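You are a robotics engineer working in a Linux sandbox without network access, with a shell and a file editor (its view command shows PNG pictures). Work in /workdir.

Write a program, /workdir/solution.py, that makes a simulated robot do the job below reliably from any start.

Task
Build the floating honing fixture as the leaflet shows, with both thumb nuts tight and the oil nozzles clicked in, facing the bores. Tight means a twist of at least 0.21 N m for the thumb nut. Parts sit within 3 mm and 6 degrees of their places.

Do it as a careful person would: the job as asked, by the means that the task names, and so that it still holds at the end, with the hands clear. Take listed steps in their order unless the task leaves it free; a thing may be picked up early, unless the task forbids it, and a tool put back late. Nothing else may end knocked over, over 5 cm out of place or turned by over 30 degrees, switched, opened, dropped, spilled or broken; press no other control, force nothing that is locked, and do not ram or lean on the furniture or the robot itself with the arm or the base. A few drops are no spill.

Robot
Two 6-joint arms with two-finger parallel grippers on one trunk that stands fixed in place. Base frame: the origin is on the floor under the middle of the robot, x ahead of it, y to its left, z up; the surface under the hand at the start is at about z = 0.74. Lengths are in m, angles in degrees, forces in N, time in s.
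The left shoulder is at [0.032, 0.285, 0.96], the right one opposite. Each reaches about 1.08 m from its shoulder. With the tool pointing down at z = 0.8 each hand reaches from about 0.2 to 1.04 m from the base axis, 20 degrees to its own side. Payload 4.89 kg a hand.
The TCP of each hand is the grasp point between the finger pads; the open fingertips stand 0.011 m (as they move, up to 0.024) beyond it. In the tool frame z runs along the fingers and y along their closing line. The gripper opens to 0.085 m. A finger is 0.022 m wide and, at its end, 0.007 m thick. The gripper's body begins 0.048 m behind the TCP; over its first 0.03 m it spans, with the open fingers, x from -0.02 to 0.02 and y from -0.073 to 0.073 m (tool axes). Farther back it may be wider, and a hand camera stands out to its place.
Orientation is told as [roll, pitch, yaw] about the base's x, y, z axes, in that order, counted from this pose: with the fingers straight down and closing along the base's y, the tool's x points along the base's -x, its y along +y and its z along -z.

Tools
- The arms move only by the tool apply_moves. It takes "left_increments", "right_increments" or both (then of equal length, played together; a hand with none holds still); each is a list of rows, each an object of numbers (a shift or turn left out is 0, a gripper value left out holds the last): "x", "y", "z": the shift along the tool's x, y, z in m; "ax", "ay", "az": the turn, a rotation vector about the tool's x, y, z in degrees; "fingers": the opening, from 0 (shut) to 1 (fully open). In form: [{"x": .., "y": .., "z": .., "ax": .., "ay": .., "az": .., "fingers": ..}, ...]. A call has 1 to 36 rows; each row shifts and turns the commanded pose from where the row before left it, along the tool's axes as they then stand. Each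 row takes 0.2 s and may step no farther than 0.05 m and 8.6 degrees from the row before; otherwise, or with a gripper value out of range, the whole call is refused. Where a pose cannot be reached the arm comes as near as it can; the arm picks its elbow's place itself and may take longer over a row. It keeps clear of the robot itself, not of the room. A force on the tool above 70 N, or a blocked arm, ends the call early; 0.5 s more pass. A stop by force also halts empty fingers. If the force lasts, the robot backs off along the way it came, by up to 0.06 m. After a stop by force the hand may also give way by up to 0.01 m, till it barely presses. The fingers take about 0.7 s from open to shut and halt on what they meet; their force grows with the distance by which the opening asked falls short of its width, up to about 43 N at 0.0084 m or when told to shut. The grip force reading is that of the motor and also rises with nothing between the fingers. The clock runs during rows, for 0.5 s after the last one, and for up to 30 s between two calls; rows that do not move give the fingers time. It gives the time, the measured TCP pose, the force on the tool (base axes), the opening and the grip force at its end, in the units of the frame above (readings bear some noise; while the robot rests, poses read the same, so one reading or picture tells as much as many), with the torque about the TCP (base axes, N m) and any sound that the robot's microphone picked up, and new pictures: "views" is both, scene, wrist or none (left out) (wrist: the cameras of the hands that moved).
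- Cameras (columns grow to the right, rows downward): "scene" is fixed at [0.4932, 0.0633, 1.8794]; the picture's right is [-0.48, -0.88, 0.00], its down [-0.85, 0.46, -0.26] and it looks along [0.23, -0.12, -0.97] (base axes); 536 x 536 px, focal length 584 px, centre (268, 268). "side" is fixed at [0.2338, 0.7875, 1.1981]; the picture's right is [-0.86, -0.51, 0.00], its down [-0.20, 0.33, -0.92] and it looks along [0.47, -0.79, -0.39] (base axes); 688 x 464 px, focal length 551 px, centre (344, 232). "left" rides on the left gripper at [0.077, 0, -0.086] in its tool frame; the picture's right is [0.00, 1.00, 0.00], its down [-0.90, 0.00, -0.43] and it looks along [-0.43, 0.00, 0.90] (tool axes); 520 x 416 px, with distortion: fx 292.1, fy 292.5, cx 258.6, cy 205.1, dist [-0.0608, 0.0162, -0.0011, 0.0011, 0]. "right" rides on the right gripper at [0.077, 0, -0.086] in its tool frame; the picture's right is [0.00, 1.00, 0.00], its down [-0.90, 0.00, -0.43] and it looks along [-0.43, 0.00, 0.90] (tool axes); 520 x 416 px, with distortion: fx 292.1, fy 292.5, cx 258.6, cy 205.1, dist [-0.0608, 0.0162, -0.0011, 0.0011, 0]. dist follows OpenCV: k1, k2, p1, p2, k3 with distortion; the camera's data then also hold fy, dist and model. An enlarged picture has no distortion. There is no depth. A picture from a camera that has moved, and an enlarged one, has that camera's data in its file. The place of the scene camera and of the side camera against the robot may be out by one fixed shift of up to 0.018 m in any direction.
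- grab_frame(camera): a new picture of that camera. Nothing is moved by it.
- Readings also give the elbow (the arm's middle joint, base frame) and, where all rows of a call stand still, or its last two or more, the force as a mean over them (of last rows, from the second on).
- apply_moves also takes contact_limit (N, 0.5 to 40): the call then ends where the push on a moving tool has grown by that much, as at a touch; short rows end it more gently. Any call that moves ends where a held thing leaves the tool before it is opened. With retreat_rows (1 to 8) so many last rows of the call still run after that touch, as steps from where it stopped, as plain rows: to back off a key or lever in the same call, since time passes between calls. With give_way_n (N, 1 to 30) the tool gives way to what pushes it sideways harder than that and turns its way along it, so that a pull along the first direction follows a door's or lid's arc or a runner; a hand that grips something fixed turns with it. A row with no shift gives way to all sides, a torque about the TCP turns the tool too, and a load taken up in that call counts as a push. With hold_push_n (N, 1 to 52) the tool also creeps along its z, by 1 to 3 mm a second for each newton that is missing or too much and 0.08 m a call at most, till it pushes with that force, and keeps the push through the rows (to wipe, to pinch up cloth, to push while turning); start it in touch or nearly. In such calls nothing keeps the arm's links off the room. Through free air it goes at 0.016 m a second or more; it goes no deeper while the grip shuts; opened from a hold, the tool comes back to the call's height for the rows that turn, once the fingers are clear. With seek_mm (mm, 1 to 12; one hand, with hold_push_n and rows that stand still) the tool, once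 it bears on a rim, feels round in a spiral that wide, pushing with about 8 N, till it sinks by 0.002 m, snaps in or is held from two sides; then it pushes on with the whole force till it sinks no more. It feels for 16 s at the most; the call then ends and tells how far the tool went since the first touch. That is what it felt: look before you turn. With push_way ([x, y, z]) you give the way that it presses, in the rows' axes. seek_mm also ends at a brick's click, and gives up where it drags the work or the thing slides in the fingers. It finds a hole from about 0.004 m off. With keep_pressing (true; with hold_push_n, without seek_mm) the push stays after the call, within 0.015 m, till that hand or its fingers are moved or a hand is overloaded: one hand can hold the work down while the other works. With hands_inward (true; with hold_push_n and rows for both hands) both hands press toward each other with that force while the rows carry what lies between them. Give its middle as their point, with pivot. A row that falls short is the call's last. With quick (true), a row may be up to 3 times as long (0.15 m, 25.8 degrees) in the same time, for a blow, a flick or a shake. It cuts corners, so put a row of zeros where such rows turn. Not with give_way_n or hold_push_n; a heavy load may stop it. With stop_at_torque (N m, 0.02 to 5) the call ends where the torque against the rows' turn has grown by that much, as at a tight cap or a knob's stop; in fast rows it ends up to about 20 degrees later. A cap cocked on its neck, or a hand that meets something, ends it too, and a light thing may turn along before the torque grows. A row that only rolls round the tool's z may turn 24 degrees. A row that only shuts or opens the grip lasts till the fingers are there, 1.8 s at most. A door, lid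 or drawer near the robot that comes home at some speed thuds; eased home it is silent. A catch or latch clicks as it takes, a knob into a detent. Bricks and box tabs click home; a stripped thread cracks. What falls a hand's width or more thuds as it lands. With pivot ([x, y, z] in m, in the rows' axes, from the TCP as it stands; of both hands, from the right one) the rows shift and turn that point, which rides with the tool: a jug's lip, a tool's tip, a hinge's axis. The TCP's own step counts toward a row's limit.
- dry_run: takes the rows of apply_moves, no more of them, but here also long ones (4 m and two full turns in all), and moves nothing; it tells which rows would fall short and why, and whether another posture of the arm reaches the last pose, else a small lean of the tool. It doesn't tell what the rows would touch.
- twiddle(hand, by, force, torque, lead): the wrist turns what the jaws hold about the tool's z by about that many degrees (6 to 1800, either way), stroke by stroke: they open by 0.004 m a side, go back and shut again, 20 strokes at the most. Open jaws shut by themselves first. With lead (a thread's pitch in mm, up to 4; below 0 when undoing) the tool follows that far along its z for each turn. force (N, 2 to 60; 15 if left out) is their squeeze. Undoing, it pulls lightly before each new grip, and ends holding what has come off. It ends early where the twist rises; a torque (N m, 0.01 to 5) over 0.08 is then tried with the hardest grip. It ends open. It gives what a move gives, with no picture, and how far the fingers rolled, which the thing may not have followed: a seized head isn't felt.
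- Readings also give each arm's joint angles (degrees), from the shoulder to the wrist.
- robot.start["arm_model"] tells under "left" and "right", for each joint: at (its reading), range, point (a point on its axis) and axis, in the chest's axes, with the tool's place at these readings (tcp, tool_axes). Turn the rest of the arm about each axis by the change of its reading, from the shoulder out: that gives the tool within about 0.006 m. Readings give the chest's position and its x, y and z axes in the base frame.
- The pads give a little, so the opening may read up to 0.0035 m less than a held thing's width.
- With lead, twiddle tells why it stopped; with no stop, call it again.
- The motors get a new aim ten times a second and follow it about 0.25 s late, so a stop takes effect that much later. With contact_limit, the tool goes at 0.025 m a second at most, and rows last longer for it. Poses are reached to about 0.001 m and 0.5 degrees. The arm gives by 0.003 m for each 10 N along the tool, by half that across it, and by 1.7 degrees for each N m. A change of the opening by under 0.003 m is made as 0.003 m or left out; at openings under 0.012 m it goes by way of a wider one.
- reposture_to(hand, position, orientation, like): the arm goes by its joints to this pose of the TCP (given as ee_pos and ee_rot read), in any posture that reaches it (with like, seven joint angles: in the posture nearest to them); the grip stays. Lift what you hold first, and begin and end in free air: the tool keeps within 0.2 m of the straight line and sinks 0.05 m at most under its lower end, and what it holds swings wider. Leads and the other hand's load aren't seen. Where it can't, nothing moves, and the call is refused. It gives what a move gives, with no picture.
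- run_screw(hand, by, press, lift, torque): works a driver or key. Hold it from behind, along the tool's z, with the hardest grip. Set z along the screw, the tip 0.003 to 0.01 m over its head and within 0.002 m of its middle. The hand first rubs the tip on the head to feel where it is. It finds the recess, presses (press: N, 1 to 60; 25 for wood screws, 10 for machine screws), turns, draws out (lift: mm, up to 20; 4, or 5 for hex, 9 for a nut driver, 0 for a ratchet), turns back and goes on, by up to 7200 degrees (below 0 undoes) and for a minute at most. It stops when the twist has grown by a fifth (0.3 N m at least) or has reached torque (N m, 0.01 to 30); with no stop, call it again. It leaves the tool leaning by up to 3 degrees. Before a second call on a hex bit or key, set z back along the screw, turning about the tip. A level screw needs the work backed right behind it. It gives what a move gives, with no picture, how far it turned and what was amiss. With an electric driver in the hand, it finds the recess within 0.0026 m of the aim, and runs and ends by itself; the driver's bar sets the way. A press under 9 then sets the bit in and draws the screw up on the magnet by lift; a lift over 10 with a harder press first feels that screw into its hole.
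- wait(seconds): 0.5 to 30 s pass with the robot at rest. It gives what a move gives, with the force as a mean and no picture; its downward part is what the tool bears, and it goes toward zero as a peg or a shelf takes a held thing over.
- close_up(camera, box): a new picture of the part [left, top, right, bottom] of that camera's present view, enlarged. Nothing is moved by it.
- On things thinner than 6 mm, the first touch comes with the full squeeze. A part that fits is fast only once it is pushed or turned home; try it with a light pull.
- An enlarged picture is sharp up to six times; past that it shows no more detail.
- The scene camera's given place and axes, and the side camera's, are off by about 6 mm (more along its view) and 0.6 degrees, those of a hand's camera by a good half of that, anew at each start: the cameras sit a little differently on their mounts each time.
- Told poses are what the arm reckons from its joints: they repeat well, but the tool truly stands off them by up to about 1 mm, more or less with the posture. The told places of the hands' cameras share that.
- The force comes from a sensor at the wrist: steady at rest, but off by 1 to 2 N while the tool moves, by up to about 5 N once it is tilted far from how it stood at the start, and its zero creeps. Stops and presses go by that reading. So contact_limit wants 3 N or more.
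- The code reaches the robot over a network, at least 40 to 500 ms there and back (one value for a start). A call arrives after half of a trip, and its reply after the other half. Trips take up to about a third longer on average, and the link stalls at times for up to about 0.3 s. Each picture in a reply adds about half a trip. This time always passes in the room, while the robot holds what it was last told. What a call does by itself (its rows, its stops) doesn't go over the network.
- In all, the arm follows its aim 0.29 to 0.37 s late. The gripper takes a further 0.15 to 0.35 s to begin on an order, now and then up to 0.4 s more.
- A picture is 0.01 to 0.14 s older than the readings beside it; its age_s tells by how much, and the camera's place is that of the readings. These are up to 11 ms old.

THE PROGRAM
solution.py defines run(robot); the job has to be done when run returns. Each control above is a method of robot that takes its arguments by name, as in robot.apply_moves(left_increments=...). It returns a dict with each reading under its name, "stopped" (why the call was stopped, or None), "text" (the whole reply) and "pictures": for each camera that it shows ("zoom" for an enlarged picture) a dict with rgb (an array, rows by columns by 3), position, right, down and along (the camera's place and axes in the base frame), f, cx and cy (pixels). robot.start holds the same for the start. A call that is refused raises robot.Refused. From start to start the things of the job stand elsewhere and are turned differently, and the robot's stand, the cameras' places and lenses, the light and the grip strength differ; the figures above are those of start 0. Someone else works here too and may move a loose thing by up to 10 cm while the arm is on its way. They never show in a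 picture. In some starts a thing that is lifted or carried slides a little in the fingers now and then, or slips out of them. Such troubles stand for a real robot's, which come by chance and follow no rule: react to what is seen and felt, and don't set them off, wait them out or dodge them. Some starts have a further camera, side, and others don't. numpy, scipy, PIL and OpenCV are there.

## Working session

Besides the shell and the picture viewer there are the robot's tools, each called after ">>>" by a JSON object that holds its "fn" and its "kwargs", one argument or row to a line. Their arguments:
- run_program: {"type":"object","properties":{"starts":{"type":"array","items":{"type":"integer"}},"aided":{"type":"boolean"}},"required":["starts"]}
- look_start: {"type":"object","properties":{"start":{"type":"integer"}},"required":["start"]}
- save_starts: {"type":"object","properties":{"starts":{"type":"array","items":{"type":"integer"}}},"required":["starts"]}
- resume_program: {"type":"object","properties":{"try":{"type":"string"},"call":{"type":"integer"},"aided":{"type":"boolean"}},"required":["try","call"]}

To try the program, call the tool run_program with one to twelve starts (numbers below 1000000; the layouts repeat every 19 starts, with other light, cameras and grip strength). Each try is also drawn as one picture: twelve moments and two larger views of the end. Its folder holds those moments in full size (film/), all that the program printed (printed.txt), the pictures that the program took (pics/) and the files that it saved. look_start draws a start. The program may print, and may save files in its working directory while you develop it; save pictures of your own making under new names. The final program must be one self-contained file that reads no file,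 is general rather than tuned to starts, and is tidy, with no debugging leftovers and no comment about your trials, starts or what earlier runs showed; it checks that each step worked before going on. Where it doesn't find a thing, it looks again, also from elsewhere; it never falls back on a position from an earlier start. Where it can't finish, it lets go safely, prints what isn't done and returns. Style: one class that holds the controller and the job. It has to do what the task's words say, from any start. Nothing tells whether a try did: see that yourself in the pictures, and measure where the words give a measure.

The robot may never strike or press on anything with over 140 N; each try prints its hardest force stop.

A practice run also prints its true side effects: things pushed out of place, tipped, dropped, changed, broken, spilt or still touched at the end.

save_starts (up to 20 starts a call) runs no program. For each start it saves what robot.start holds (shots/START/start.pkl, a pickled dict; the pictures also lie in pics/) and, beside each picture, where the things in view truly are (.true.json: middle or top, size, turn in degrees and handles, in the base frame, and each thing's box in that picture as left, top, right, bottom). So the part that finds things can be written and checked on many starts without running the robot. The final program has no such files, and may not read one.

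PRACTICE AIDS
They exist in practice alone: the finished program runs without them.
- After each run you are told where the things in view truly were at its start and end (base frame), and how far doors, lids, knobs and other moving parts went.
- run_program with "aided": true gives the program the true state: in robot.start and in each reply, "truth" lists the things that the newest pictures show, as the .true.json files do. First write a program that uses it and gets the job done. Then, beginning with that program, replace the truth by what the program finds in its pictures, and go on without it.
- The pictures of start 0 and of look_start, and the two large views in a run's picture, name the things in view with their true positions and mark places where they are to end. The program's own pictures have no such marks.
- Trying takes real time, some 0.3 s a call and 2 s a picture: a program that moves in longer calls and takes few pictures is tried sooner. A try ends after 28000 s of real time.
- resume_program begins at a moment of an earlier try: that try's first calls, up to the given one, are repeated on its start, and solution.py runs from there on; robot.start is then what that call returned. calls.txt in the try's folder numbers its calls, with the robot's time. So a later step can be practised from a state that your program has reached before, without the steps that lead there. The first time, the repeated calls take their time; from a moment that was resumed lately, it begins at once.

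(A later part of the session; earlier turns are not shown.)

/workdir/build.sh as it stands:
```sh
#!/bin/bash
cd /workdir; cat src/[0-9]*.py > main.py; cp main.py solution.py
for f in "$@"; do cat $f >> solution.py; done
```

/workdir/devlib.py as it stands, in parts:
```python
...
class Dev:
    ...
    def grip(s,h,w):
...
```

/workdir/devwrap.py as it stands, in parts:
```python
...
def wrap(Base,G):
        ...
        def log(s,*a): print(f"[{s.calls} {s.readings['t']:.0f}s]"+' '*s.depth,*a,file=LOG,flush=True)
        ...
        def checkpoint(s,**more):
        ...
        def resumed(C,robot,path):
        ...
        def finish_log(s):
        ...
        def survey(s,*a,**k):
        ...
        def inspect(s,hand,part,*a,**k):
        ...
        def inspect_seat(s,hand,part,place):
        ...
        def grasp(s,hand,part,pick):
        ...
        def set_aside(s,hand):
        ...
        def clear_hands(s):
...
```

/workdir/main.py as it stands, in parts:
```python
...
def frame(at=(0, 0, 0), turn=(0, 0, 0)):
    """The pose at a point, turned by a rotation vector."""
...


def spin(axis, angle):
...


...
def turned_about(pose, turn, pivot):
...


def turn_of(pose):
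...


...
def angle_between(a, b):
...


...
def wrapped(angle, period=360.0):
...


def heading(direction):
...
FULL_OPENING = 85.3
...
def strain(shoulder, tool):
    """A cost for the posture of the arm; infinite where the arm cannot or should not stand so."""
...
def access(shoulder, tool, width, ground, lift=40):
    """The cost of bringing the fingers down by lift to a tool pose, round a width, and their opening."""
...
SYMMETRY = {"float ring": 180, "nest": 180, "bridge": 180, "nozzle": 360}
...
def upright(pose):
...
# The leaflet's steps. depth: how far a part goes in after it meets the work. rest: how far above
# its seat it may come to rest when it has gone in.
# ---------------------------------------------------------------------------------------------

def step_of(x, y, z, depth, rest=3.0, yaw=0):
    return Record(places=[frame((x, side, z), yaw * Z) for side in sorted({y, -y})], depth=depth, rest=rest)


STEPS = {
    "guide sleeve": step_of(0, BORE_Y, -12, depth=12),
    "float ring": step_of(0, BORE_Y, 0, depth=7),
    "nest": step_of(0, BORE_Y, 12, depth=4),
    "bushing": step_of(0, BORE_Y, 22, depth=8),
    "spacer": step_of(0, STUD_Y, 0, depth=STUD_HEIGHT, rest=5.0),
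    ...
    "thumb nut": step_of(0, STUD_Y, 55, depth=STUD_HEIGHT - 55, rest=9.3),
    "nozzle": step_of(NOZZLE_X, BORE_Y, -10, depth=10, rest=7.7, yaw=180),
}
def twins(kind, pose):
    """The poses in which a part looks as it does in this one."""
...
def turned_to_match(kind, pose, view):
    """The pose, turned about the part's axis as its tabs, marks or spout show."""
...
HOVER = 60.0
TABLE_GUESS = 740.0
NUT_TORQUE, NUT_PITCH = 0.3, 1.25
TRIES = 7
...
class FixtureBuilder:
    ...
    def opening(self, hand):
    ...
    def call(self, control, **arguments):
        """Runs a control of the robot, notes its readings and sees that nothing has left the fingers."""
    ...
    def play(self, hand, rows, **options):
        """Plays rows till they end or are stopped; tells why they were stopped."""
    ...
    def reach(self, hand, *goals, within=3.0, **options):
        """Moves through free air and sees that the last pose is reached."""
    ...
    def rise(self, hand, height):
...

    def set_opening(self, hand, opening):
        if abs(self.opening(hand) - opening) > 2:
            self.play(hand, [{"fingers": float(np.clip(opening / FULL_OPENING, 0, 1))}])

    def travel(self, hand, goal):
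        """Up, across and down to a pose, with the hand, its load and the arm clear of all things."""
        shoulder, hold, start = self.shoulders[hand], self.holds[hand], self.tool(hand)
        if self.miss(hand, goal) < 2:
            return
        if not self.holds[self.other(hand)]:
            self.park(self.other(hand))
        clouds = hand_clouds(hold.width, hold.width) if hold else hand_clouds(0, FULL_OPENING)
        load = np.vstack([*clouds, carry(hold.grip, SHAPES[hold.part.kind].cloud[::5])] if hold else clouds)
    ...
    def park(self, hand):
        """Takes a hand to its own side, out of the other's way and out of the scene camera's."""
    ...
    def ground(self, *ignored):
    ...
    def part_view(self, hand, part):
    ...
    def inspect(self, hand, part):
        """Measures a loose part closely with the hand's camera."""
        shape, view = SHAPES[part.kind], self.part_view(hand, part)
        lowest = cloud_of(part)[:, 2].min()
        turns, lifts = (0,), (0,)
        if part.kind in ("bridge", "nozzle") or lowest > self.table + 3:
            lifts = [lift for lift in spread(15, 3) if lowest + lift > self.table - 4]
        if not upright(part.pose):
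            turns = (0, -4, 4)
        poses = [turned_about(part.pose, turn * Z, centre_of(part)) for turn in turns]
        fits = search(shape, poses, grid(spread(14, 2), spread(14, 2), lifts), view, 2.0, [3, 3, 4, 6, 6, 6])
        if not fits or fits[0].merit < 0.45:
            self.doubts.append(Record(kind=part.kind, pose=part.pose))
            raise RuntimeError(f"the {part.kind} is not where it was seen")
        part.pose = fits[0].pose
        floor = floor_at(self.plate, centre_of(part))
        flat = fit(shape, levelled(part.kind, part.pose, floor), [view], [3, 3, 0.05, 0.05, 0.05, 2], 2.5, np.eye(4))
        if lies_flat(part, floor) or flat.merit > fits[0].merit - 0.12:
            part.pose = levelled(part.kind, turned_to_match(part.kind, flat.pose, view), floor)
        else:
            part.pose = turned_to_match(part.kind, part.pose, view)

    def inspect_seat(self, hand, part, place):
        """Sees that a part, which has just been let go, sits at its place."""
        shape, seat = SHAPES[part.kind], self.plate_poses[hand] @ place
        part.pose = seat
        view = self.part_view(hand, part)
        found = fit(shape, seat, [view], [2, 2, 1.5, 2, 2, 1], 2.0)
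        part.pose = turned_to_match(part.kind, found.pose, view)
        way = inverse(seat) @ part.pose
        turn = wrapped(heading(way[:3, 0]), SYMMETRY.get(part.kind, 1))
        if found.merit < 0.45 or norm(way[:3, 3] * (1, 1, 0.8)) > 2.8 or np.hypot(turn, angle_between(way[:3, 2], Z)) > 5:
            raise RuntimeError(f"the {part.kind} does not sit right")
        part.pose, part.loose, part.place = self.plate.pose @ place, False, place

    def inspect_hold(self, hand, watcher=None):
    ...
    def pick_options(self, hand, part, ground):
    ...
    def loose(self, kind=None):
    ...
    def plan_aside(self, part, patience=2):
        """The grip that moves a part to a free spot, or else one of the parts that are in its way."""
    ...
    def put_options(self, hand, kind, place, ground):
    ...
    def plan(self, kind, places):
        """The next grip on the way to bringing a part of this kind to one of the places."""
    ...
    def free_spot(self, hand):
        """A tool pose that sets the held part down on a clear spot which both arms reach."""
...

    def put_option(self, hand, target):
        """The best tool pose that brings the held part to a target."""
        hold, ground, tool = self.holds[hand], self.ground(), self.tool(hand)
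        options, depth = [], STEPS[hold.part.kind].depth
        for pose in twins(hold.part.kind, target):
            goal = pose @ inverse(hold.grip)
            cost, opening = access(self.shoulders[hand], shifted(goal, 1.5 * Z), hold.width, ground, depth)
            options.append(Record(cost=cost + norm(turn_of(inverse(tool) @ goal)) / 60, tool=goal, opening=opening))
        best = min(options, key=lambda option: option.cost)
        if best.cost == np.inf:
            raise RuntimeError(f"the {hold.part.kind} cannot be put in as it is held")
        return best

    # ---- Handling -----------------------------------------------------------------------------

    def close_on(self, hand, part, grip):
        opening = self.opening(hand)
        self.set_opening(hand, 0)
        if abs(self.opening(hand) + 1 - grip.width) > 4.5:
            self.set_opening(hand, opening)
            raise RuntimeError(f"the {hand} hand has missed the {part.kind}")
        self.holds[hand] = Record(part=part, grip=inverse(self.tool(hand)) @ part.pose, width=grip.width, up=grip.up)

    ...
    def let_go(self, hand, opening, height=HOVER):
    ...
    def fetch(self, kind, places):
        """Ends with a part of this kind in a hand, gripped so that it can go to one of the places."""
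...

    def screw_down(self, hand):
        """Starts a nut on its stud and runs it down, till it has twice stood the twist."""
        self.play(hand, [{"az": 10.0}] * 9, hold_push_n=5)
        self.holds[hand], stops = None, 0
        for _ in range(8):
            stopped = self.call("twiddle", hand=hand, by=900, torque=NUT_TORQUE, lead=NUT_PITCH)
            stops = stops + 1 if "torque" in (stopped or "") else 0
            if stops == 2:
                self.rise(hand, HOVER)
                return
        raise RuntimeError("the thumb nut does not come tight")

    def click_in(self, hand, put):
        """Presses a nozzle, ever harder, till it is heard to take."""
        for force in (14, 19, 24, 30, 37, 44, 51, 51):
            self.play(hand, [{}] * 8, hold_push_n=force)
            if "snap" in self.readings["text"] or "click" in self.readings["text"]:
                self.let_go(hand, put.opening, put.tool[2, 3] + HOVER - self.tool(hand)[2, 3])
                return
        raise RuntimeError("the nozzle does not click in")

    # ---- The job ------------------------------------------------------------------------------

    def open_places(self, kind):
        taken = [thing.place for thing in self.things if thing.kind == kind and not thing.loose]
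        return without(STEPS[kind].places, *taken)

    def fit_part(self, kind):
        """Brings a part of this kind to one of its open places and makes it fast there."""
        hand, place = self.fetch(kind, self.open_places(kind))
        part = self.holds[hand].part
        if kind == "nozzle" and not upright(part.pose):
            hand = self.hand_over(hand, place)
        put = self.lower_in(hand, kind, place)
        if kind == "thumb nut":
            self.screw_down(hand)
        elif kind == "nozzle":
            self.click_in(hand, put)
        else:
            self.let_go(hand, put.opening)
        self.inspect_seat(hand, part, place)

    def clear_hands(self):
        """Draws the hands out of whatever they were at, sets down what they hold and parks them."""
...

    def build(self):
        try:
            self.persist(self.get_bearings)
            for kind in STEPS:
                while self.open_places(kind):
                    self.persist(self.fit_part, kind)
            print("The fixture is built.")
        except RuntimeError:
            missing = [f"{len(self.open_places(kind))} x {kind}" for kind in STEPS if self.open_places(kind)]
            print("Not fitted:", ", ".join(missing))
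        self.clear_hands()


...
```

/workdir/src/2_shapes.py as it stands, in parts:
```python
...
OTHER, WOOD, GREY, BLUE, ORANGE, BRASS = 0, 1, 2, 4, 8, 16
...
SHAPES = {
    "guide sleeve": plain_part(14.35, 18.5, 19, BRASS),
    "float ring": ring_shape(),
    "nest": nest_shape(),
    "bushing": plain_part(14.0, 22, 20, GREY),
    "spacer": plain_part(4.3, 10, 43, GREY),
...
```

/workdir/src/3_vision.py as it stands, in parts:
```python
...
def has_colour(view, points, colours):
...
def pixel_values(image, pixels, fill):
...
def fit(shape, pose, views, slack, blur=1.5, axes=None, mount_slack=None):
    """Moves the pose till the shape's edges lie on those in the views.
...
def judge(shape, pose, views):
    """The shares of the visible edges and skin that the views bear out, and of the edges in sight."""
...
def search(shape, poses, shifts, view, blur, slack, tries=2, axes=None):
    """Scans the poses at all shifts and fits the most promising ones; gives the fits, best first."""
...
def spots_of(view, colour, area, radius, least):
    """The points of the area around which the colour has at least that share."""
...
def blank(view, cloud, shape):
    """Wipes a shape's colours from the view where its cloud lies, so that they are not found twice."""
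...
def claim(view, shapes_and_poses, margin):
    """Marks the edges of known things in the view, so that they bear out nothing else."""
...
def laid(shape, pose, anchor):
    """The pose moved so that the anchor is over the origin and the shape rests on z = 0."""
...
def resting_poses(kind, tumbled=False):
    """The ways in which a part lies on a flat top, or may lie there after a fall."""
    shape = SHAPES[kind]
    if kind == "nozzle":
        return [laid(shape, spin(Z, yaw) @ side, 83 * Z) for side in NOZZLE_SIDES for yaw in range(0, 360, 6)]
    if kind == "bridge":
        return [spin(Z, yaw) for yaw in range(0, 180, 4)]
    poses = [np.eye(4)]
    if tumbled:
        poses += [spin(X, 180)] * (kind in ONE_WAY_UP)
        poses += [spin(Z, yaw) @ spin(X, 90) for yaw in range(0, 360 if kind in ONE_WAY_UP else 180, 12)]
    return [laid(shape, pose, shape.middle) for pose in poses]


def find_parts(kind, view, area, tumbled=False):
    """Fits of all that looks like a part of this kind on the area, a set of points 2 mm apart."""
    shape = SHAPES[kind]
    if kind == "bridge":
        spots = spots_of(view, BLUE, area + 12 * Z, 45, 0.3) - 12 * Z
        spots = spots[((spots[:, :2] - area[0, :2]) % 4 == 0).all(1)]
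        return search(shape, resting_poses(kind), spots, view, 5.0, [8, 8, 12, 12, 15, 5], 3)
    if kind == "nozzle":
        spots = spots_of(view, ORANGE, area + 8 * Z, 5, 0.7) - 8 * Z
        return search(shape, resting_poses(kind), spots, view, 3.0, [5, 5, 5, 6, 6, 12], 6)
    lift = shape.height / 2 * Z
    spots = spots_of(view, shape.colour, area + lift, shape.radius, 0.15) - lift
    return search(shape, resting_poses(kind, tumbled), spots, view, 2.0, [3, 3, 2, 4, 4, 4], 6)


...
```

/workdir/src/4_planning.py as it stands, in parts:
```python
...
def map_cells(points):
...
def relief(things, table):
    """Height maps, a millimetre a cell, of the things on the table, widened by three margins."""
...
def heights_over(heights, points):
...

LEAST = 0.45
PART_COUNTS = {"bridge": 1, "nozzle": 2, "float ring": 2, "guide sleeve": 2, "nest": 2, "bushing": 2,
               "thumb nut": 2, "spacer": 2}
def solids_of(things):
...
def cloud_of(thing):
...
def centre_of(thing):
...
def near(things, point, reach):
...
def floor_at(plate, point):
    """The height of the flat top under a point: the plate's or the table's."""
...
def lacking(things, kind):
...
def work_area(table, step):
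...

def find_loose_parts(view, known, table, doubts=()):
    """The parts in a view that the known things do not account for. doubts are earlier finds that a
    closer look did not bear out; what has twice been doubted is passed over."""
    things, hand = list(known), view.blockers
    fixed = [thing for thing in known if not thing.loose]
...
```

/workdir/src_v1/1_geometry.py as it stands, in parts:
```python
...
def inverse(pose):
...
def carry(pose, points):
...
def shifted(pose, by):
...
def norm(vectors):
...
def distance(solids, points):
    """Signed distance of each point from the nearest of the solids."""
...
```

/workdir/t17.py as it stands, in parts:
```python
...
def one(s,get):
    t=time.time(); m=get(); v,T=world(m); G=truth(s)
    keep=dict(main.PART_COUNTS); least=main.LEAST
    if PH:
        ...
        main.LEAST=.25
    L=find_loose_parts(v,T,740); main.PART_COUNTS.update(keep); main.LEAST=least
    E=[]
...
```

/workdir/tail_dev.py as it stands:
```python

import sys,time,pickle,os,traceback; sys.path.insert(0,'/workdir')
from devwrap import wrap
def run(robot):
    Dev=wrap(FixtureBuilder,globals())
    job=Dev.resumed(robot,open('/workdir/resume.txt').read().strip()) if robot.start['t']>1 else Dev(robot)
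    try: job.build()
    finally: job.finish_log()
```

```bash
cd /workdir && cat > ed.py <<'EOF'
import re
V='/workdir/src/3_vision.py'; P='/workdir/src/4_planning.py'; S='/workdir/src/2_shapes.py'; J='/workdir/src/5_job.py'; Gm='/workdir/src/1_geometry.py'
def sub(path,a,b,n=1):
    s=open(path).read(); assert s.count(a)>=1,(path,a); assert n==0 or s.count(a)==n,(path,a,s.count(a)); open(path,'w').write(s.replace(a,b))
def redef(path,name,text):
    """replaces a function or method"""
    s=open(path).read(); m=re.search(r'^( *)def '+name+r'\(',s,re.M); assert m,name
    ind=m.group(1); e=re.compile(r'\n\n+(?= {0,%d}\S)'%len(ind)).search(s,m.start())
    open(path,'w').write(s[:m.start()]+text.strip('\n')+(s[e.start():] if e else '\n'))
EOF
python3 - <<'EOF'
from ed import *
sub(P,'LEAST = 0.45\n','')
redef(P,'find_loose_parts','''
def bench_area(view, table):
    """Points, 2 mm apart, on as much of the bench top as the view shows."""
    area = work_area(table, 2)
    wood = has_colour(view, area, WOOD).reshape(len(np.unique(area[:, 0])), -1).astype(np.uint8)
    wood = cv2.morphologyEx(wood, cv2.MORPH_OPEN, np.ones((5, 5)))
    inside = np.zeros_like(wood)
    for outline in sorted(cv2.findContours(wood, cv2.RETR_EXTERNAL, cv2.CHAIN_APPROX_SIMPLE)[0], key=cv2.contourArea)[-1:]:
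        cv2.fillConvexPoly(inside, cv2.convexHull(outline), 1)
    return area[cv2.erode(inside, np.ones((13, 13))).ravel() > 0]


def find_loose_parts(view, known, table, doubts=()):
    """The parts in a view that the known things do not account for, the plainest first. doubts are
    earlier finds that a closer look did not bear out."""
    things, hand = list(known), view.blockers
    fixed = [thing for thing in known if not thing.loose]
    area, heights = bench_area(view, table), relief(fixed, table).tight
    area[:, 2] -= heights_over(cv2.morphologyEx(heights, cv2.MORPH_OPEN, np.ones((17, 17))), area)
    for board in (thing for thing in known if thing.kind == "leaflet"):
        behind, beside = carry(inverse(board.pose), area)[:, :2].T
        area = area[(behind < -10) | (abs(beside) > 220)]
    view.blockers = hand + solids_of(fixed)
    claim(view, [(SHAPES[thing.kind], thing.pose) for thing in fixed], 1.5)
    for (tumbled, least), kind in product(((False, 0.62), (False, 0.47), (True, 0.54)), PART_COUNTS):
        if not lacking(things, kind) or not len(area) or tumbled and kind in ("bridge", "nozzle"):
            continue
        shape, finds = SHAPES[kind], []
        view.blockers = hand + solids_of(thing for thing in things if thing.kind in ("bridge", "leaflet"))
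        for found in find_parts(kind, view, area, tumbled):
            cloud, centre = carry(found.pose, shape.cloud), carry(found.pose, shape.middle)
            ray, floor = centre - view.pose[:3, 3], floor_at(known[0], centre) if kind == "nozzle" else table
            pose = shifted(found.pose, ray * max(0, floor - cloud[:, 2].min()) / ray[2])
            aloft = np.mean(pixel_values(heights, map_cells(cloud), 0) > table + 1) > 0.25
            doubted = sum(old.kind == kind and norm(centre_of(old) - centre) < 15 for old in doubts)
            doubt = 0.12 * (aloft and shape.colour == GREY) + 0.12 * doubted + (found.sight < 0.3)
            finds.append((doubt, found, Record(kind=kind, pose=pose, loose=True, moves=0)))
        for doubt, found, part in sorted(finds, key=lambda each: each[0] - each[1].merit):
            shared = np.mean(distance(solids_of(near(things, centre_of(part), 120)), cloud_of(part)) < 1)
            part.merit = judge(shape, found.pose, [view])["merit"] - doubt
            if lacking(things, kind) and shared < 0.3 and part.merit > least:
                things.append(part)
                blank(view, cloud_of(part), shape)
    return things[len(known):]
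''')
EOF
./build.sh tail_dev.py
sed -i 's/; least=main.LEAST//; /main.LEAST=.25/d; s/; main.LEAST=least//; s/18 if p.kind==.nozzle. else 8/22 if p.kind in ("nozzle","bridge") else 11/' t17.py
(OMP_NUM_THREADS=1 python3 t17.py 0 -p > s1.out 2>&1 &  OMP_NUM_THREADS=1 python3 t17.py 1 -p > s2.out 2>&1; wait); cat s1.out s2.out
```

```text
19 27s 4 lack {} low [] PH []
21 34s 4 lack {'guide sleeve': 1} low [] PH []
23 27s 4 lack {} low [] PH []
25 29s 4 lack {'float ring': 1} low [] PH [('guide sleeve', 0.56, 829, 264, 751, 1)]
27 33s 4 lack {} low [] PH []
29 30s 4 lack {'float ring': 1, 'guide sleeve': 1} low [] PH []
31 28s 4 lack {} low [] PH []
33 30s 4 lack {} low [] PH []
35 30s 4 lack {} low [] PH []
37 26s 4 lack {'float ring': 1, 'guide sleeve': 1} low [] PH []
43 25s 4 lack {} low [('guide sleeve', 0.54)] PH []
14 27s 4 lack {} low [] PH []
20 29s 4 lack {} low [] PH []
22 30s 4 lack {} low [] PH []
24 28s 4 lack {} low [] PH []
26 27s 4 lack {} low [] PH []
28 29s 4 lack {} low [] PH []
30 31s 4 lack {} low [] PH []
32 21s 4 lack {} low [] PH [('thumb nut', 0.48, 958, -294, 752, 1)]
34 30s 4 lack {} low [] PH []
36 28s 4 lack {} low [] PH []
42 27s 4 lack {} low [] PH []
55 28s 4 lack {} low [('spacer', 0.55)] PH []
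```

```bash
cd /workdir && python3 - <<'EOF'
from ed import *
redef(J,'set_opening','''
    def set_opening(self, hand, opening):
        """Waits till the fingers, which may be slow to begin, are there or squeeze something."""
        if abs(self.opening(hand) - opening) > 2:
            before = self.opening(hand)
            self.play(hand, [{"fingers": float(np.clip(opening / FULL_OPENING, 0, 1))}])
            for _ in range(4):
                squeezing = opening < self.opening(hand) < before - 0.5 and self.readings[hand + "_gripper_force"] > 20
                if squeezing or abs(self.opening(hand) - opening) < 2:
                    break
                self.call("wait", seconds=0.5)
''')
sub(V,'''    if kind == "nozzle":
        return [laid(shape, spin(Z, yaw) @ side''','''    if kind == "nozzle" and tumbled:
        return [frame(-8 * Z, yaw * Z) for yaw in range(0, 360, 12)]
    if kind == "nozzle":
        return [laid(shape, spin(Z, yaw) @ side''')
sub(V,'''"""The ways in which a part lies on a flat top, or may lie there after a fall."""''','''"""The ways in which a part lies on a flat top, or may end after a fall: a nozzle stands in a hole."""''')
sub(V,'''        spots = spots_of(view, ORANGE, area + 8 * Z, 5, 0.7) - 8 * Z
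        return search(shape, resting_poses(kind), spots,''','''        lift = (80 if tumbled else 8) * Z
        spots = spots_of(view, ORANGE, area + lift, 5, 0.7) - lift
        return search(shape, resting_poses(kind, tumbled), spots,''')
sub(P,'''or tumbled and kind in ("bridge", "nozzle"):''','''or tumbled and kind == "bridge":''')
sub(P,'''floor_at(known[0], centre) if kind == "nozzle" else table''','''floor_at(known[0], centre) if kind == "nozzle" and not tumbled else table''')
sub(P,'''def step_of(x, y, z, depth, rest=3.0, yaw=0):
    return Record(places=[frame((x, side, z), yaw * Z) for side in sorted({y, -y})], depth=depth, rest=rest)''',
'''def step_of(x, y, z, depth, rest=3.0, play=2.8, yaw=0):
    places = [frame((x, side, z), yaw * Z) for side in sorted({y, -y})]
    return Record(places=places, depth=depth, rest=rest, play=play)''')
sub(P,'rest=7.7, yaw=180','rest=7.7, play=5.0, yaw=180')
sub(P,'''# its seat it may come to rest when it has gone in.''','''# its seat it may come to rest when it has gone in. play: how far off its top may then seem to be.''')
sub(J,'norm(way[:3, 3] * (1, 1, 0.8)) > 2.8','norm(way[:3, 3] * (1, 1, 0.8)) > STEPS[part.kind].play')
# doubts, overlap, flipped parts
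sub(J,'''        if not fits or fits[0].merit < 0.45:
            self.doubts''','''        fixed = solids_of(near([thing for thing in self.things if not thing.loose], centre_of(part), 60))
        fits = [found for found in fits if np.mean(distance(fixed, carry(found.pose, shape.cloud)) < 1) < 0.7]
        if not fits or fits[0].merit < 0.45:
            self.doubts''')
sub(J,'''            self.set_opening(hand, opening)
            raise RuntimeError(f"the {hand} hand has missed''','''            self.set_opening(hand, opening)
            self.doubts.append(Record(kind=part.kind, pose=part.pose))
            raise RuntimeError(f"the {hand} hand has missed''')
EOF
./build.sh tail_dev.py; grep -n "twiddle\|hold_push" runs/010_start43/calls.txt | head -20; grep CHECKPOINT runs/010_start43/log.txt | tr '\n' ' '; sed -n 484,492p runs/010_start43/calls.txt | cut -c1-200
```

```text
384:384 729.5 s twiddle
385:385 794.4 s twiddle
386:386 830.3 s twiddle
387:387 843.2 s twiddle
445:445 1002.3 s twiddle
446:446 1068.4 s twiddle
447:447 1105.0 s twiddle
448:448 1117.3 s twiddle
[42 84s] CHECKPOINT 42 [65 128s] CHECKPOINT 65 [85 153s] CHECKPOINT 85 [138 230s] CHECKPOINT 138 [159 266s] CHECKPOINT 159 [180 300s] CHECKPOINT 180 [217 372s] CHECKPOINT 217 [238 405s] CHECKPOINT 238 [261 444s] CHECKPOINT 261 [281 472s] CHECKPOINT 281 [303 511s] CHECKPOINT 303 [323 554s] CHECKPOINT 323 [345 595s] CHECKPOINT 345 [365 632s] CHECKPOINT 365 [389 845s] CHECKPOINT 389 [410 870s] CHECKPOINT 410 [450 1119s] CHECKPOINT 450 [488 1196s] CHECKPOINT 488 484 1191.3 s apply_moves
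485 1193.0 s apply_moves
486 1194.0 s apply_moves
487 1195.7 s apply_moves
488 1195.8 s close_up
489 1198.3 s apply_moves
490 1203.5 s apply_moves
491 1209.4 s apply_moves
492 1211.2 s apply_moves
```

```bash
cd /workdir && cat > tail_exp.py <<'EOF'

import sys,time,pickle,os,traceback; sys.path.insert(0,'/workdir')
from devwrap import wrap
def run(robot):
    Dev=wrap(FixtureBuilder,globals())
    s=Dev.resumed(robot,'/workdir/runs/010_start43/ck488.pkl')
    noz=[t for t in s.things if t.kind=='nozzle' and not t.loose][0]
    place=noz.place; noz.loose=True; noz.moves=0; h='left'
    def look():
        try: s.inspect_seat(h,noz,place)
        except RuntimeError as e: s.log('!!!',e)
        noz.loose=True
    noz.pose=s.plate_poses[h]@place
    pick=min(s.pick_options(h,noz,s.ground(noz)).values(),key=lambda o:o.cost)
    s.grasp(h,noz,pick)
    for a in (5,5,5):
        s.play(h,[{'az':float(a)},{},{}]); s.log('turn',s.readings['left_torque'],s.readings['left_ee_rot'],s.readings['text'][-200:].replace('\n','|'))
    s.let_go(h,pick.opening); look()
    pick=min(s.pick_options(h,noz,s.ground(noz)).values(),key=lambda o:o.cost)
    s.grasp(h,noz,pick)
    for k in range(8):
        s.play(h,[{'z':-0.002},{},{}]); s.log('pull',s.readings['left_force'],s.readings['left_ee_pos'],s.opening(h),'heard' in s.readings['text'] and s.readings['text'].split('heard')[1][:30])
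    s.holds[h]=None; s.set_opening(h,34); s.rise(h,60); s.set_opening(h,FULL_OPENING); look()
    s.things.remove(noz); s.clear_hands(); s.survey()
    # unscrew a nut
    nut=[t for t in s.things if t.kind=='thumb nut'][0]; h='right'
    nut.pose=s.plate_poses[h]@nut.place
    pick=min(s.put_options(h,'thumb nut',nut.place,s.ground(nut)).values(),key=lambda o:o.cost)
    pick.tool=nut.pose@pick.grip.pose
    s.travel(h,shifted(pick.tool,HOVER*Z)); s.grasp(h,nut,pick); s.holds[h]=None
    for k in range(3):
        st=s.call('twiddle',hand=h,by=-1800,lead=-1.25,**({'torque':.6} if k==0 else {})); s.log('TEXT',s.readings['text'][-330:].replace('\n','|'),list(s.readings.keys())[-12:])
        if s.opening(h)<35: break
    s.finish_log()
EOF
./build.sh tail_exp.py
```

```text
(no output)
```

>>> {"fn": "resume_program", "kwargs": {
  "try": "010_start43",
  "call": 488,
  "aided": true
}}

```text
start 43: the program ran to its end; ended at 1469 s after 51 calls; force stops 0; side effects: fx nut is still touched; picture: runs/011_start43/film.png
truly, at the start (base frame, m): bronze guide sleeve middle [0.858, 0.244, 0.749], turned -154.0 degrees; brass float ring middle [0.801, 0.539, 0.748], turned -33.0 degrees; black nest middle [0.945, 0.161, 0.749], turned 91.0 degrees; raw bushing middle [0.947, -0.314, 0.75], turned -25.0 degrees; spacer sleeve middle [0.611, -0.024, 0.761], turned -70.0 degrees; bronze guide sleeve middle [0.917, 0.028, 0.749], turned -16.0 degrees; brass float ring middle [1.116, 0.383, 0.748], turned -117.0 degrees; black nest middle [0.616, 0.324, 0.749], turned 44.0 degrees; raw bushing middle [0.716, 0.163, 0.75], turned 65.0 degrees; spacer sleeve middle [0.814, -0.237, 0.761], turned -127.0 degrees; blue clamp bridge middle [0.933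, 0.391, 0.757], turned 30.0 degrees; thumb nut middle [0.878, -0.07, 0.75], turned -94.0 degrees; oil nozzle middle [0.641, 0.132, 0.745], turned 24.0 degrees; thumb nut middle [0.834, -0.319, 0.75], turned -68.0 degrees; oil nozzle middle [0.824, -0.381, 0.745], turned 112.0 degrees
truly, at the end (base frame, m): bronze guide sleeve middle [0.81, 0.137, 0.757], turned -154.0 degrees; brass float ring middle [0.81, 0.137, 0.768], turned -90.0 degrees; black nest middle [0.81, 0.063, 0.781], turned 0.0 degrees; raw bushing middle [0.81, 0.063, 0.792], turned -25.0 degrees; spacer sleeve middle [0.81, 0.192, 0.781], turned -84.0 degrees; bronze guide sleeve middle [0.81, 0.063, 0.757], turned -79.0 degrees; brass float ring middle [0.81, 0.063, 0.768], turned 90.0 degrees; black nest middle [0.81, 0.137, 0.781], turned 0.0 degrees; raw bushing middle [0.81, 0.138, 0.792], turned 66.0 degrees; spacer sleeve middle [0.809, 0.008, 0.782], turned -126.0 degrees; blue clamp bridge middle [0.81, 0.1, 0.809], turned 90.0 degrees; thumb nut middle [0.81, 0.192, 0.825], turned -100.0 degrees; oil nozzle middle [0.641, 0.132, 0.745], turned 24.0 degrees; thumb nut middle [0.811, 0.008, 0.838], turned 71.0 degrees; oil nozzle middle [0.85, 0.141, 0.805], turned -105.0 degrees; leaflet middle [1.157, 0.033, 0.873], turned -90.0 degrees
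```

```bash
cd /workdir && cut -c1-520 runs/011_start43/log.txt
```

```text
[488 1196s] GRASP left nozzle (0, 180, 0) cost 0.4 open 30
[492 1203s] closed 16.0 of 16.0 F [0.8, 0.9, 0.3] 40.2
[493 1204s] turn [-0.25, 0.08, 0.05] [-0.1, -0.1, -4.8] t_elbow: [-0.0552, -0.283, 1.345]|left joints allow a turn about the tool's z of: [180.0, -170.0]|chest position: [-0.0, 0.0001, 0.9599]|chest axes: [[1.0, 0.0, 0.0], [0.0, 1.0, 0.0], [0.0, 0.0, 1.0]]
[494 1205s] turn [-0.26, 0.17, 0.05] [-0.1, -0.1, -9.8] t_elbow: [-0.0552, -0.283, 1.345]|left joints allow a turn about the tool's z of: [170.0, -170.0]|chest position: [-0.0, 0.0001, 0.9599]|chest axes: [[1.0, 0.0, 0.0], [0.0, 1.0, 0.0], [0.0, 0.0, 1.0]]
[495 1207s] turn [-0.25, 0.1, 0.06] [-0.2, -0.1, -14.9] t_elbow: [-0.0552, -0.283, 1.345]|left joints allow a turn about the tool's z of: [170.0, -180.0]|chest position: [-0.0, 0.0001, 0.9599]|chest axes: [[1.0, 0.0, 0.0], [0.0, 1.0, 0.0], [0.0, 0.0, 1.0]]
[499 1211s] SEAT left nozzle [-0.7  0.3 -0.7] tilt1.3 yaw-15.0 sup=0.80 col=0.98 sig=0.80 mer=0.79
[499 1211s] !!! the nozzle does not sit right
[499 1211s] GRASP left nozzle (0, 180, 0) cost 0.7 open 30
[503 1218s] closed 16.0 of 16.0 F [0.7, 0.8, 0.6] 40.3
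[504 1220s] pull [0.6, -1.3, -4.4] [0.8634, 0.1381, 0.8421] 16.0 False
[505 1221s] pull [0.5, 0.0, -10.6] [0.8634, 0.1379, 0.8421] 16.0 False
[506 1222s] pull [0.5, -0.3, -15.1] [0.8634, 0.1377, 0.8421] 16.0 False
[507 1224s] pull [-0.4, -0.2, -18.6] [0.8635, 0.1377, 0.8425] 16.0 False
[508 1225s]   ~ apply_moves {} [0.864, 0.1382, 0.8517] F [0.9, 1.2, -0.4] T [-0.19, 0.12, 0.02] op 0.016 heard: pop
[508 1225s] pull [0.9, 1.2, -0.4] [0.864, 0.1382, 0.8517] 16.0 : pop
[509 1227s] pull [0.7, 1.2, -0.1] [0.8638, 0.1378, 0.8536] 16.0 False
[510 1228s] pull [0.8, 1.4, -0.5] [0.8637, 0.1378, 0.8551] 16.0 False
[511 1229s] pull [0.9, 1.5, -0.7] [0.8638, 0.138, 0.8579] 16.0 False
[515 1234s] SEAT left nozzle [-1.6  0.7  1.7] tilt2.5 yaw-14.9 sup=0.74 col=0.98 sig=0.78 mer=0.74
[515 1234s] !!! the nozzle does not sit right
[529 1251s] survey [('nozzle', 640, 132, 747, 0.1), ('nozzle', 864, 150, 770, 0.0)]
[532 1264s] GRASP right thumb nut (0, 7, 0, 0) cost 0.6 open 45.6
[536 1271s] closed 31.9 of 31.6 F [-1.6, -2.2, 0.3] 39.7
[537 1341s]   ~ twiddle {'hand': 'right', 'by': -1800, 'lead': -1.25, 'torque': 0.6} [0.8101, 0.0075, 0.8498] F [-0.4, 0.5, 0.0] T [-0.07, -0.07, -0.01] op 0.0473 fingers rolled: -880.0 | strokes: 6
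[537 1341s] TEXT  -0.02]|right_torque: [-0.07, -0.07, -0.01]|right_opening: 0.0473|right_gripper_force: 0.2|right_joint angles: [20.5, 60.4, 0.0, 41.0, 101.1, 89.1, -153.9]|right_elbow: [0.4039, -0.284, 1.1701]|chest position: [-0.0, 0.0001, 0.9599]|chest axes: [[1.0, 0.0, 0.0], [0.0, 1.0, 0.0], [0.0, 0.0, 1.0]]|fingers rolled: -880.0|strokes: 6 ['stopped in row 7 (left hand)', 'stopped in row 10 (left hand)', 'stopped in row 6 (left hand)', 'stopped in row 30 (left hand)', 'stopped in row 13 (left hand)', 'stopped
[538 1407s]   ~ twiddle {'hand': 'right', 'by': -1800, 'lead': -1.25} [0.8105, 0.008, 0.8525] F [-0.5, 0.6, -0.1] T [-0.08, -0.09, -0.01] op 0.0473 fingers rolled: -720.0 | strokes: 5
[538 1407s] TEXT , -0.03]|right_torque: [-0.08, -0.09, -0.01]|right_opening: 0.0473|right_gripper_force: 0.1|right_joint angles: [20.8, 60.6, 0.0, 40.1, 100.2, 90.0, -153.9]|right_elbow: [0.4039, -0.282, 1.168]|chest position: [-0.0, 0.0001, 0.9599]|chest axes: [[1.0, 0.0, 0.0], [0.0, 1.0, 0.0], [0.0, 0.0, 1.0]]|fingers rolled: -720.0|strokes: 5 ['stopped in row 7 (left hand)', 'stopped in row 10 (left hand)', 'stopped in row 6 (left hand)', 'stopped in row 30 (left hand)', 'stopped in row 13 (left hand)', 'stopped
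[539 1469s]   ~ twiddle {'hand': 'right', 'by': -1800, 'lead': -1.25} [0.8112, 0.0082, 0.8608] F [-0.5, 0.5, -0.8] T [-0.06, -0.06, -0.01] op 0.0316 fingers rolled: -720.0 | strokes: 5 | stopped: it has come off its thread and is still held
[539 1469s] TEXT ing: 0.0316|right_gripper_force: 40.1|right_joint angles: [20.9, 60.2, 0.0, 39.7, 99.8, 90.5, -153.5]|right_elbow: [0.4018, -0.2821, 1.171]|chest position: [-0.0, 0.0001, 0.9599]|chest axes: [[1.0, 0.0, 0.0], [0.0, 1.0, 0.0], [0.0, 0.0, 1.0]]|fingers rolled: -720.0|strokes: 5|stopped: it has come off its thread and is still held ['stopped in row 7 (left hand)', 'stopped in row 10 (left hand)', 'stopped in row 6 (left hand)', 'stopped in row 30 (left hand)', 'stopped in row 13 (left hand)', 'stopped
[539 1469s] cpu 4
```

```bash
cd /workdir && grep -h "hold thumb nut" runs/0*/log.txt | cut -c1-120; python3 - <<'EOF'
from ed import *
sub(V,'''    if kind == "nozzle" and tumbled:
        return [frame(-8 * Z, yaw * Z) for yaw in range(0, 360, 12)]
''','')
sub(V,'''or may end after a fall: a nozzle stands in a hole."""''','''or may lie there after a fall."""''')
sub(V,'''        lift = (80 if tumbled else 8) * Z
        spots = spots_of(view, ORANGE, area + lift, 5, 0.7) - lift
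        return search(shape, resting_poses(kind, tumbled), spots, view, 3.0, [5, 5, 5, 6, 6, 12], 6)
''','''        in_holes = [frame(-6 * Z, yaw * Z) for yaw in range(0, 360, 12)]
        lying, standing = (spots_of(view, ORANGE, area + lift * Z, 5, 0.7) - lift * Z for lift in (8, 80))
        return (search(shape, resting_poses(kind), lying, view, 3.0, [5, 5, 5, 6, 6, 12], 6)
                + search(shape, in_holes, standing[standing[:, 2] > area[:, 2].min() + 9], view, 3.0, [4, 4, 3, 2, 2, 8]))
''')
sub(P,'''product(((False, 0.62), (False, 0.47), (True, 0.54)), PART_COUNTS):
        if not lacking(things, kind) or not len(area) or tumbled and kind == "bridge":''','''product(((False, 0.62), (True, 0.47)), PART_COUNTS):
        if not lacking(things, kind) or not len(area):''')
sub(P,'''            ray, floor = centre - view.pose[:3, 3], floor_at(known[0], centre) if kind == "nozzle" and not tumbled else table
''','''            lying = not upright(found.pose)
            ray, floor = centre - view.pose[:3, 3], floor_at(known[0], centre) if kind == "nozzle" and lying else table
''')
sub(P,'''doubt = 0.12 * (aloft and shape.colour == GREY) + 0.12 * doubted + (found.sight < 0.3)''','''doubt = 0.12 * (doubted + (aloft and shape.colour == GREY)) + 0.06 * (lying and kind != "nozzle") + (found.sight < 0.3)''')
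redef(J,'inspect_seat','''
    def inspect_seat(self, hand, part, place):
        """Sees that a part, which has just been let go, sits at its place; tells how far it is turned."""
        shape, seat = SHAPES[part.kind], self.plate_poses[hand] @ place
        part.pose = seat
        view = self.part_view(hand, part)
        found = fit(shape, seat, [view], [2, 2, 1.5, 2, 2, 1], 2.0)
        part.pose = turned_to_match(part.kind, found.pose, view)
        way = inverse(seat) @ part.pose
        if found.merit < 0.45 or norm(way[:3, 3] * (1, 1, 0.8)) > STEPS[part.kind].play or angle_between(way[:3, 2], Z) > 5:
            raise RuntimeError(f"the {part.kind} does not sit right")
        return wrapped(heading(way[:3, 0]), SYMMETRY.get(part.kind, 1))
''')
redef(J,'screw_down','''
    def screw_down(self, hand):
        """Starts a nut on its stud and runs it down till it has twice stood the twist. A nut that
        jams on the way, or never comes tight, is taken off again."""
        self.play(hand, [{"az": 10.0}] * 9, hold_push_n=5)
        hold, self.holds[hand] = self.holds[hand], None
        rolled = stops = 0
        while stops < 2 and rolled < 2 * NUT_RUN:
            stopped = self.call("twiddle", hand=hand, by=900, torque=NUT_TORQUE, lead=NUT_PITCH)
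            stops = stops + 1 if "torque" in (stopped or "") else 0
            rolled += max(self.readings["fingers rolled"], 100)
        if stops == 2 and rolled > 0.7 * NUT_RUN:
            return self.rise(hand, HOVER)
        for _ in range(5):
            if "come off" in (self.call("twiddle", hand=hand, by=-900, lead=-NUT_PITCH) or ""):
                self.holds[hand] = hold
                break
        raise RuntimeError("the thumb nut does not run down its stud")
''')
sub(J,'NUT_TORQUE, NUT_PITCH = 0.3, 1.25','NUT_TORQUE, NUT_PITCH, NUT_RUN = 0.3, 1.25, 2200')
sub(J,'''    # ---- The job ---''','''    def turn_back(self, hand, part, put, turn):
        """Turns a nozzle in its hole."""
        self.grasp(hand, part, Record(**{**vars(put), "tool": turned_about(put.tool, turn * Z, part.pose[:3, 3])}))
        self.reach(hand, put.tool, within=0.6)
        self.let_go(hand, put.opening)

    # ---- The job ---''')
sub(J,'''        self.inspect_seat(hand, part, place)

''','''        turn = self.inspect_seat(hand, part, place)
        for _ in range(3):
            if kind == "nozzle" and abs(turn) > 3:
                self.turn_back(hand, part, put, turn)
                turn = self.inspect_seat(hand, part, place)
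        if abs(turn) > 5:
            raise RuntimeError(f"the {kind} is turned the wrong way")
        part.pose, part.loose, part.place = self.plate.pose @ place, False, place

''')
redef(J,'put_option','''
    def put_option(self, hand, target):
        """The best tool pose that brings the held part to a target. A nut has to be on the tool's axis."""
        hold, ground, tool = self.holds[hand], self.ground(), self.tool(hand)
        kind, options = hold.part.kind, []
        for pose in twins(kind, target):
            goal = pose @ inverse(hold.grip)
            cost, opening = access(self.shoulders[hand], shifted(goal, 1.5 * Z), hold.width, ground, STEPS[kind].depth)
            cost += norm(turn_of(inverse(tool) @ goal)) / 60
            options.append(Record(cost=cost, tool=goal, opening=opening, grip=hold))
        best = min(options, key=lambda option: option.cost)
        askew = angle_between(hold.grip[:3, 2], -Z) > 3 or norm(hold.grip[:2, 3]) > 2.5
        if best.cost == np.inf or kind == "thumb nut" and askew:
            raise RuntimeError(f"the {kind} cannot be put in as it is held")
        return best
''')
redef(J,'persist','''
    def persist(self, action, *arguments, survey=False):
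        """Does a step and tells whether it worked. After a mishap it clears the hands, looks at the
        table anew if that is asked for, and tries again."""
        for attempt in range(TRIES):
            try:
                if attempt:
                    self.clear_hands()
                if attempt and survey:
                    self.survey()
                action(*arguments)
                return True
            except RuntimeError as mishap:
                print(f"Mishap: {mishap}.")
        return False
''')
redef(J,'build','''
    def build(self):
        going = self.persist(self.get_bearings)
        for kind in STEPS:
            while going and self.open_places(kind):
                going = self.persist(self.fit_part, kind, survey=True)
        missing = [f"{len(self.open_places(kind))} x {kind}" for kind in STEPS if self.open_places(kind)]
        print("Not fitted: " + ", ".join(missing) if missing else "The fixture is built.")
        if not self.persist(self.clear_hands):
            print("The hands are not clear.")
''')
EOF
cat > tail_exp.py <<'EOF'

import sys,time,pickle,os,traceback; sys.path.insert(0,'/workdir')
from devwrap import wrap
def drop(s,kind,turn,height,which=0):
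    """picks a part up and lets it fall with the hand turned"""
    part=s.loose(kind)[which]; plan=s.plan_aside(part)[0]; h=plan.hand; part=plan.part
    s.travel(h,shifted(plan.pick.tool,HOVER*Z)); s.set_opening(h,FULL_OPENING); s.inspect(h,part)
    pick=min(s.pick_options(h,part,s.ground(part)).values(),key=lambda o:o.cost)
    s.travel(h,shifted(pick.tool,HOVER*Z)); s.grasp(h,part,pick); s.rise(h,25)
    spot=s.free_spot(h); goal=shifted(spot.tool,height*Z)
    goal=min((goal@spin(Y,sg*turn) for sg in (1,-1)),key=lambda g:strain(s.shoulders[h],g))
    s.travel(h,goal); s.holds[h]=None; s.set_opening(h,FULL_OPENING); s.call('wait',seconds=2); s.rise(h,60); s.park(h); s.survey()
def run(robot):
    Dev=wrap(FixtureBuilder,globals())
    s=Dev.resumed(robot,'/workdir/runs/010_start43/ck303.pkl')
    try:
        drop(s,'spacer',35,40)
        drop(s,'thumb nut',60,40)
        s.log('DROPPED',s.calls); s.checkpoint()
        for kind in ('spacer','spacer','bridge'): s.persist(s.fit_part,kind,survey=True)
        for k in range(2):
            s.persist(lambda: s.set_aside(s.fetch('thumb nut',s.open_places('thumb nut'))[0]),survey=True)
            s.things=[t for t in s.things if not(t.kind=='thumb nut' and t.moves and upright(t.pose))]
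        s.clear_hands()
    finally: s.finish_log()
EOF
./build.sh tail_exp.py
```

```text
[347 631s] hold thumb nut shift [-0.3 -0.1  0. ] [ 0.2  0.3 -0. ] sup=0.89 col=0.98 sig=0.80 mer=0.88
[387 878s] hold thumb nut shift [-0.4 -0.2 -0. ] [-0.1  0.5  0. ] sup=0.94 col=0.98 sig=0.79 mer=0.93
[377 656s] hold thumb nut shift [-0.4 -0.2 -0.1] [ 0.2  0.3 -0. ] sup=0.89 col=0.98 sig=0.80 mer=0.88
[438 929s] hold thumb nut shift [0.2 1.2 0.7] [ 0.1  0.9 -0. ] sup=0.88 col=0.98 sig=0.78 mer=0.86
```

>>> {"fn": "resume_program", "kwargs": {
  "try": "010_start43",
  "call": 303,
  "aided": true
}}

```text
start 43: the program ran to its end; ended at 1793 s after 719 calls; force stops 0; side effects: none; picture: runs/012_start43/film.png
truly, at the start (base frame, m): bronze guide sleeve middle [0.858, 0.244, 0.749], turned -154.0 degrees; brass float ring middle [0.801, 0.539, 0.748], turned -33.0 degrees; black nest middle [0.945, 0.161, 0.749], turned 91.0 degrees; raw bushing middle [0.947, -0.314, 0.75], turned -25.0 degrees; spacer sleeve middle [0.611, -0.024, 0.761], turned -70.0 degrees; bronze guide sleeve middle [0.917, 0.028, 0.749], turned -16.0 degrees; brass float ring middle [1.116, 0.383, 0.748], turned -117.0 degrees; black nest middle [0.616, 0.324, 0.749], turned 44.0 degrees; raw bushing middle [0.716, 0.163, 0.75], turned 65.0 degrees; spacer sleeve middle [0.814, -0.237, 0.761], turned -127.0 degrees; blue clamp bridge middle [0.933, 0.391, 0.757], turned 30.0 degrees; thumb nut middle [0.878, -0.07, 0.75], turned -94.0 degrees; oil nozzle middle [0.641, 0.132, 0.745], turned 24.0 degrees; thumb nut middle [0.834, -0.319, 0.75], turned -68.0 degrees; oil nozzle middle [0.824, -0.381, 0.745], turned 112.0 degrees
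truly, at the end (base frame, m): bronze guide sleeve middle [0.81, 0.137, 0.757], turned -154.0 degrees; brass float ring middle [0.81, 0.137, 0.768], turned -90.0 degrees; black nest middle [0.81, 0.063, 0.781], turned 0.0 degrees; raw bushing middle [0.81, 0.063, 0.792], turned -25.0 degrees; spacer sleeve middle [0.67, -0.021, 0.75], turned -147.0 degrees; bronze guide sleeve middle [0.81, 0.063, 0.757], turned -79.0 degrees; brass float ring middle [0.81, 0.063, 0.768], turned 90.0 degrees; black nest middle [0.81, 0.137, 0.781], turned 0.0 degrees; raw bushing middle [0.81, 0.138, 0.792], turned 66.0 degrees; spacer sleeve middle [0.81, 0.009, 0.781], turned -126.0 degrees; blue clamp bridge middle [0.81, 0.101, 0.808], turned 90.0 degrees; thumb nut middle [0.59, -0.061, 0.75], turned -72.0 degrees; oil nozzle middle [0.641, 0.132, 0.745], turned 24.0 degrees; thumb nut middle [0.65, -0.12, 0.75], turned -68.0 degrees; oil nozzle middle [0.824, -0.381, 0.745], turned 112.0 degrees
Mishap: the spacer is not where it was seen.
Mishap: no good grip on the spacer was found.
Mishap: no good grip on the spacer was found.
Mishap: no good grip on the spacer was found.
Mishap: no good grip on the spacer was found.
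Mishap: no good grip on the spacer was found.
Mishap: no good grip on the spacer was found.
```

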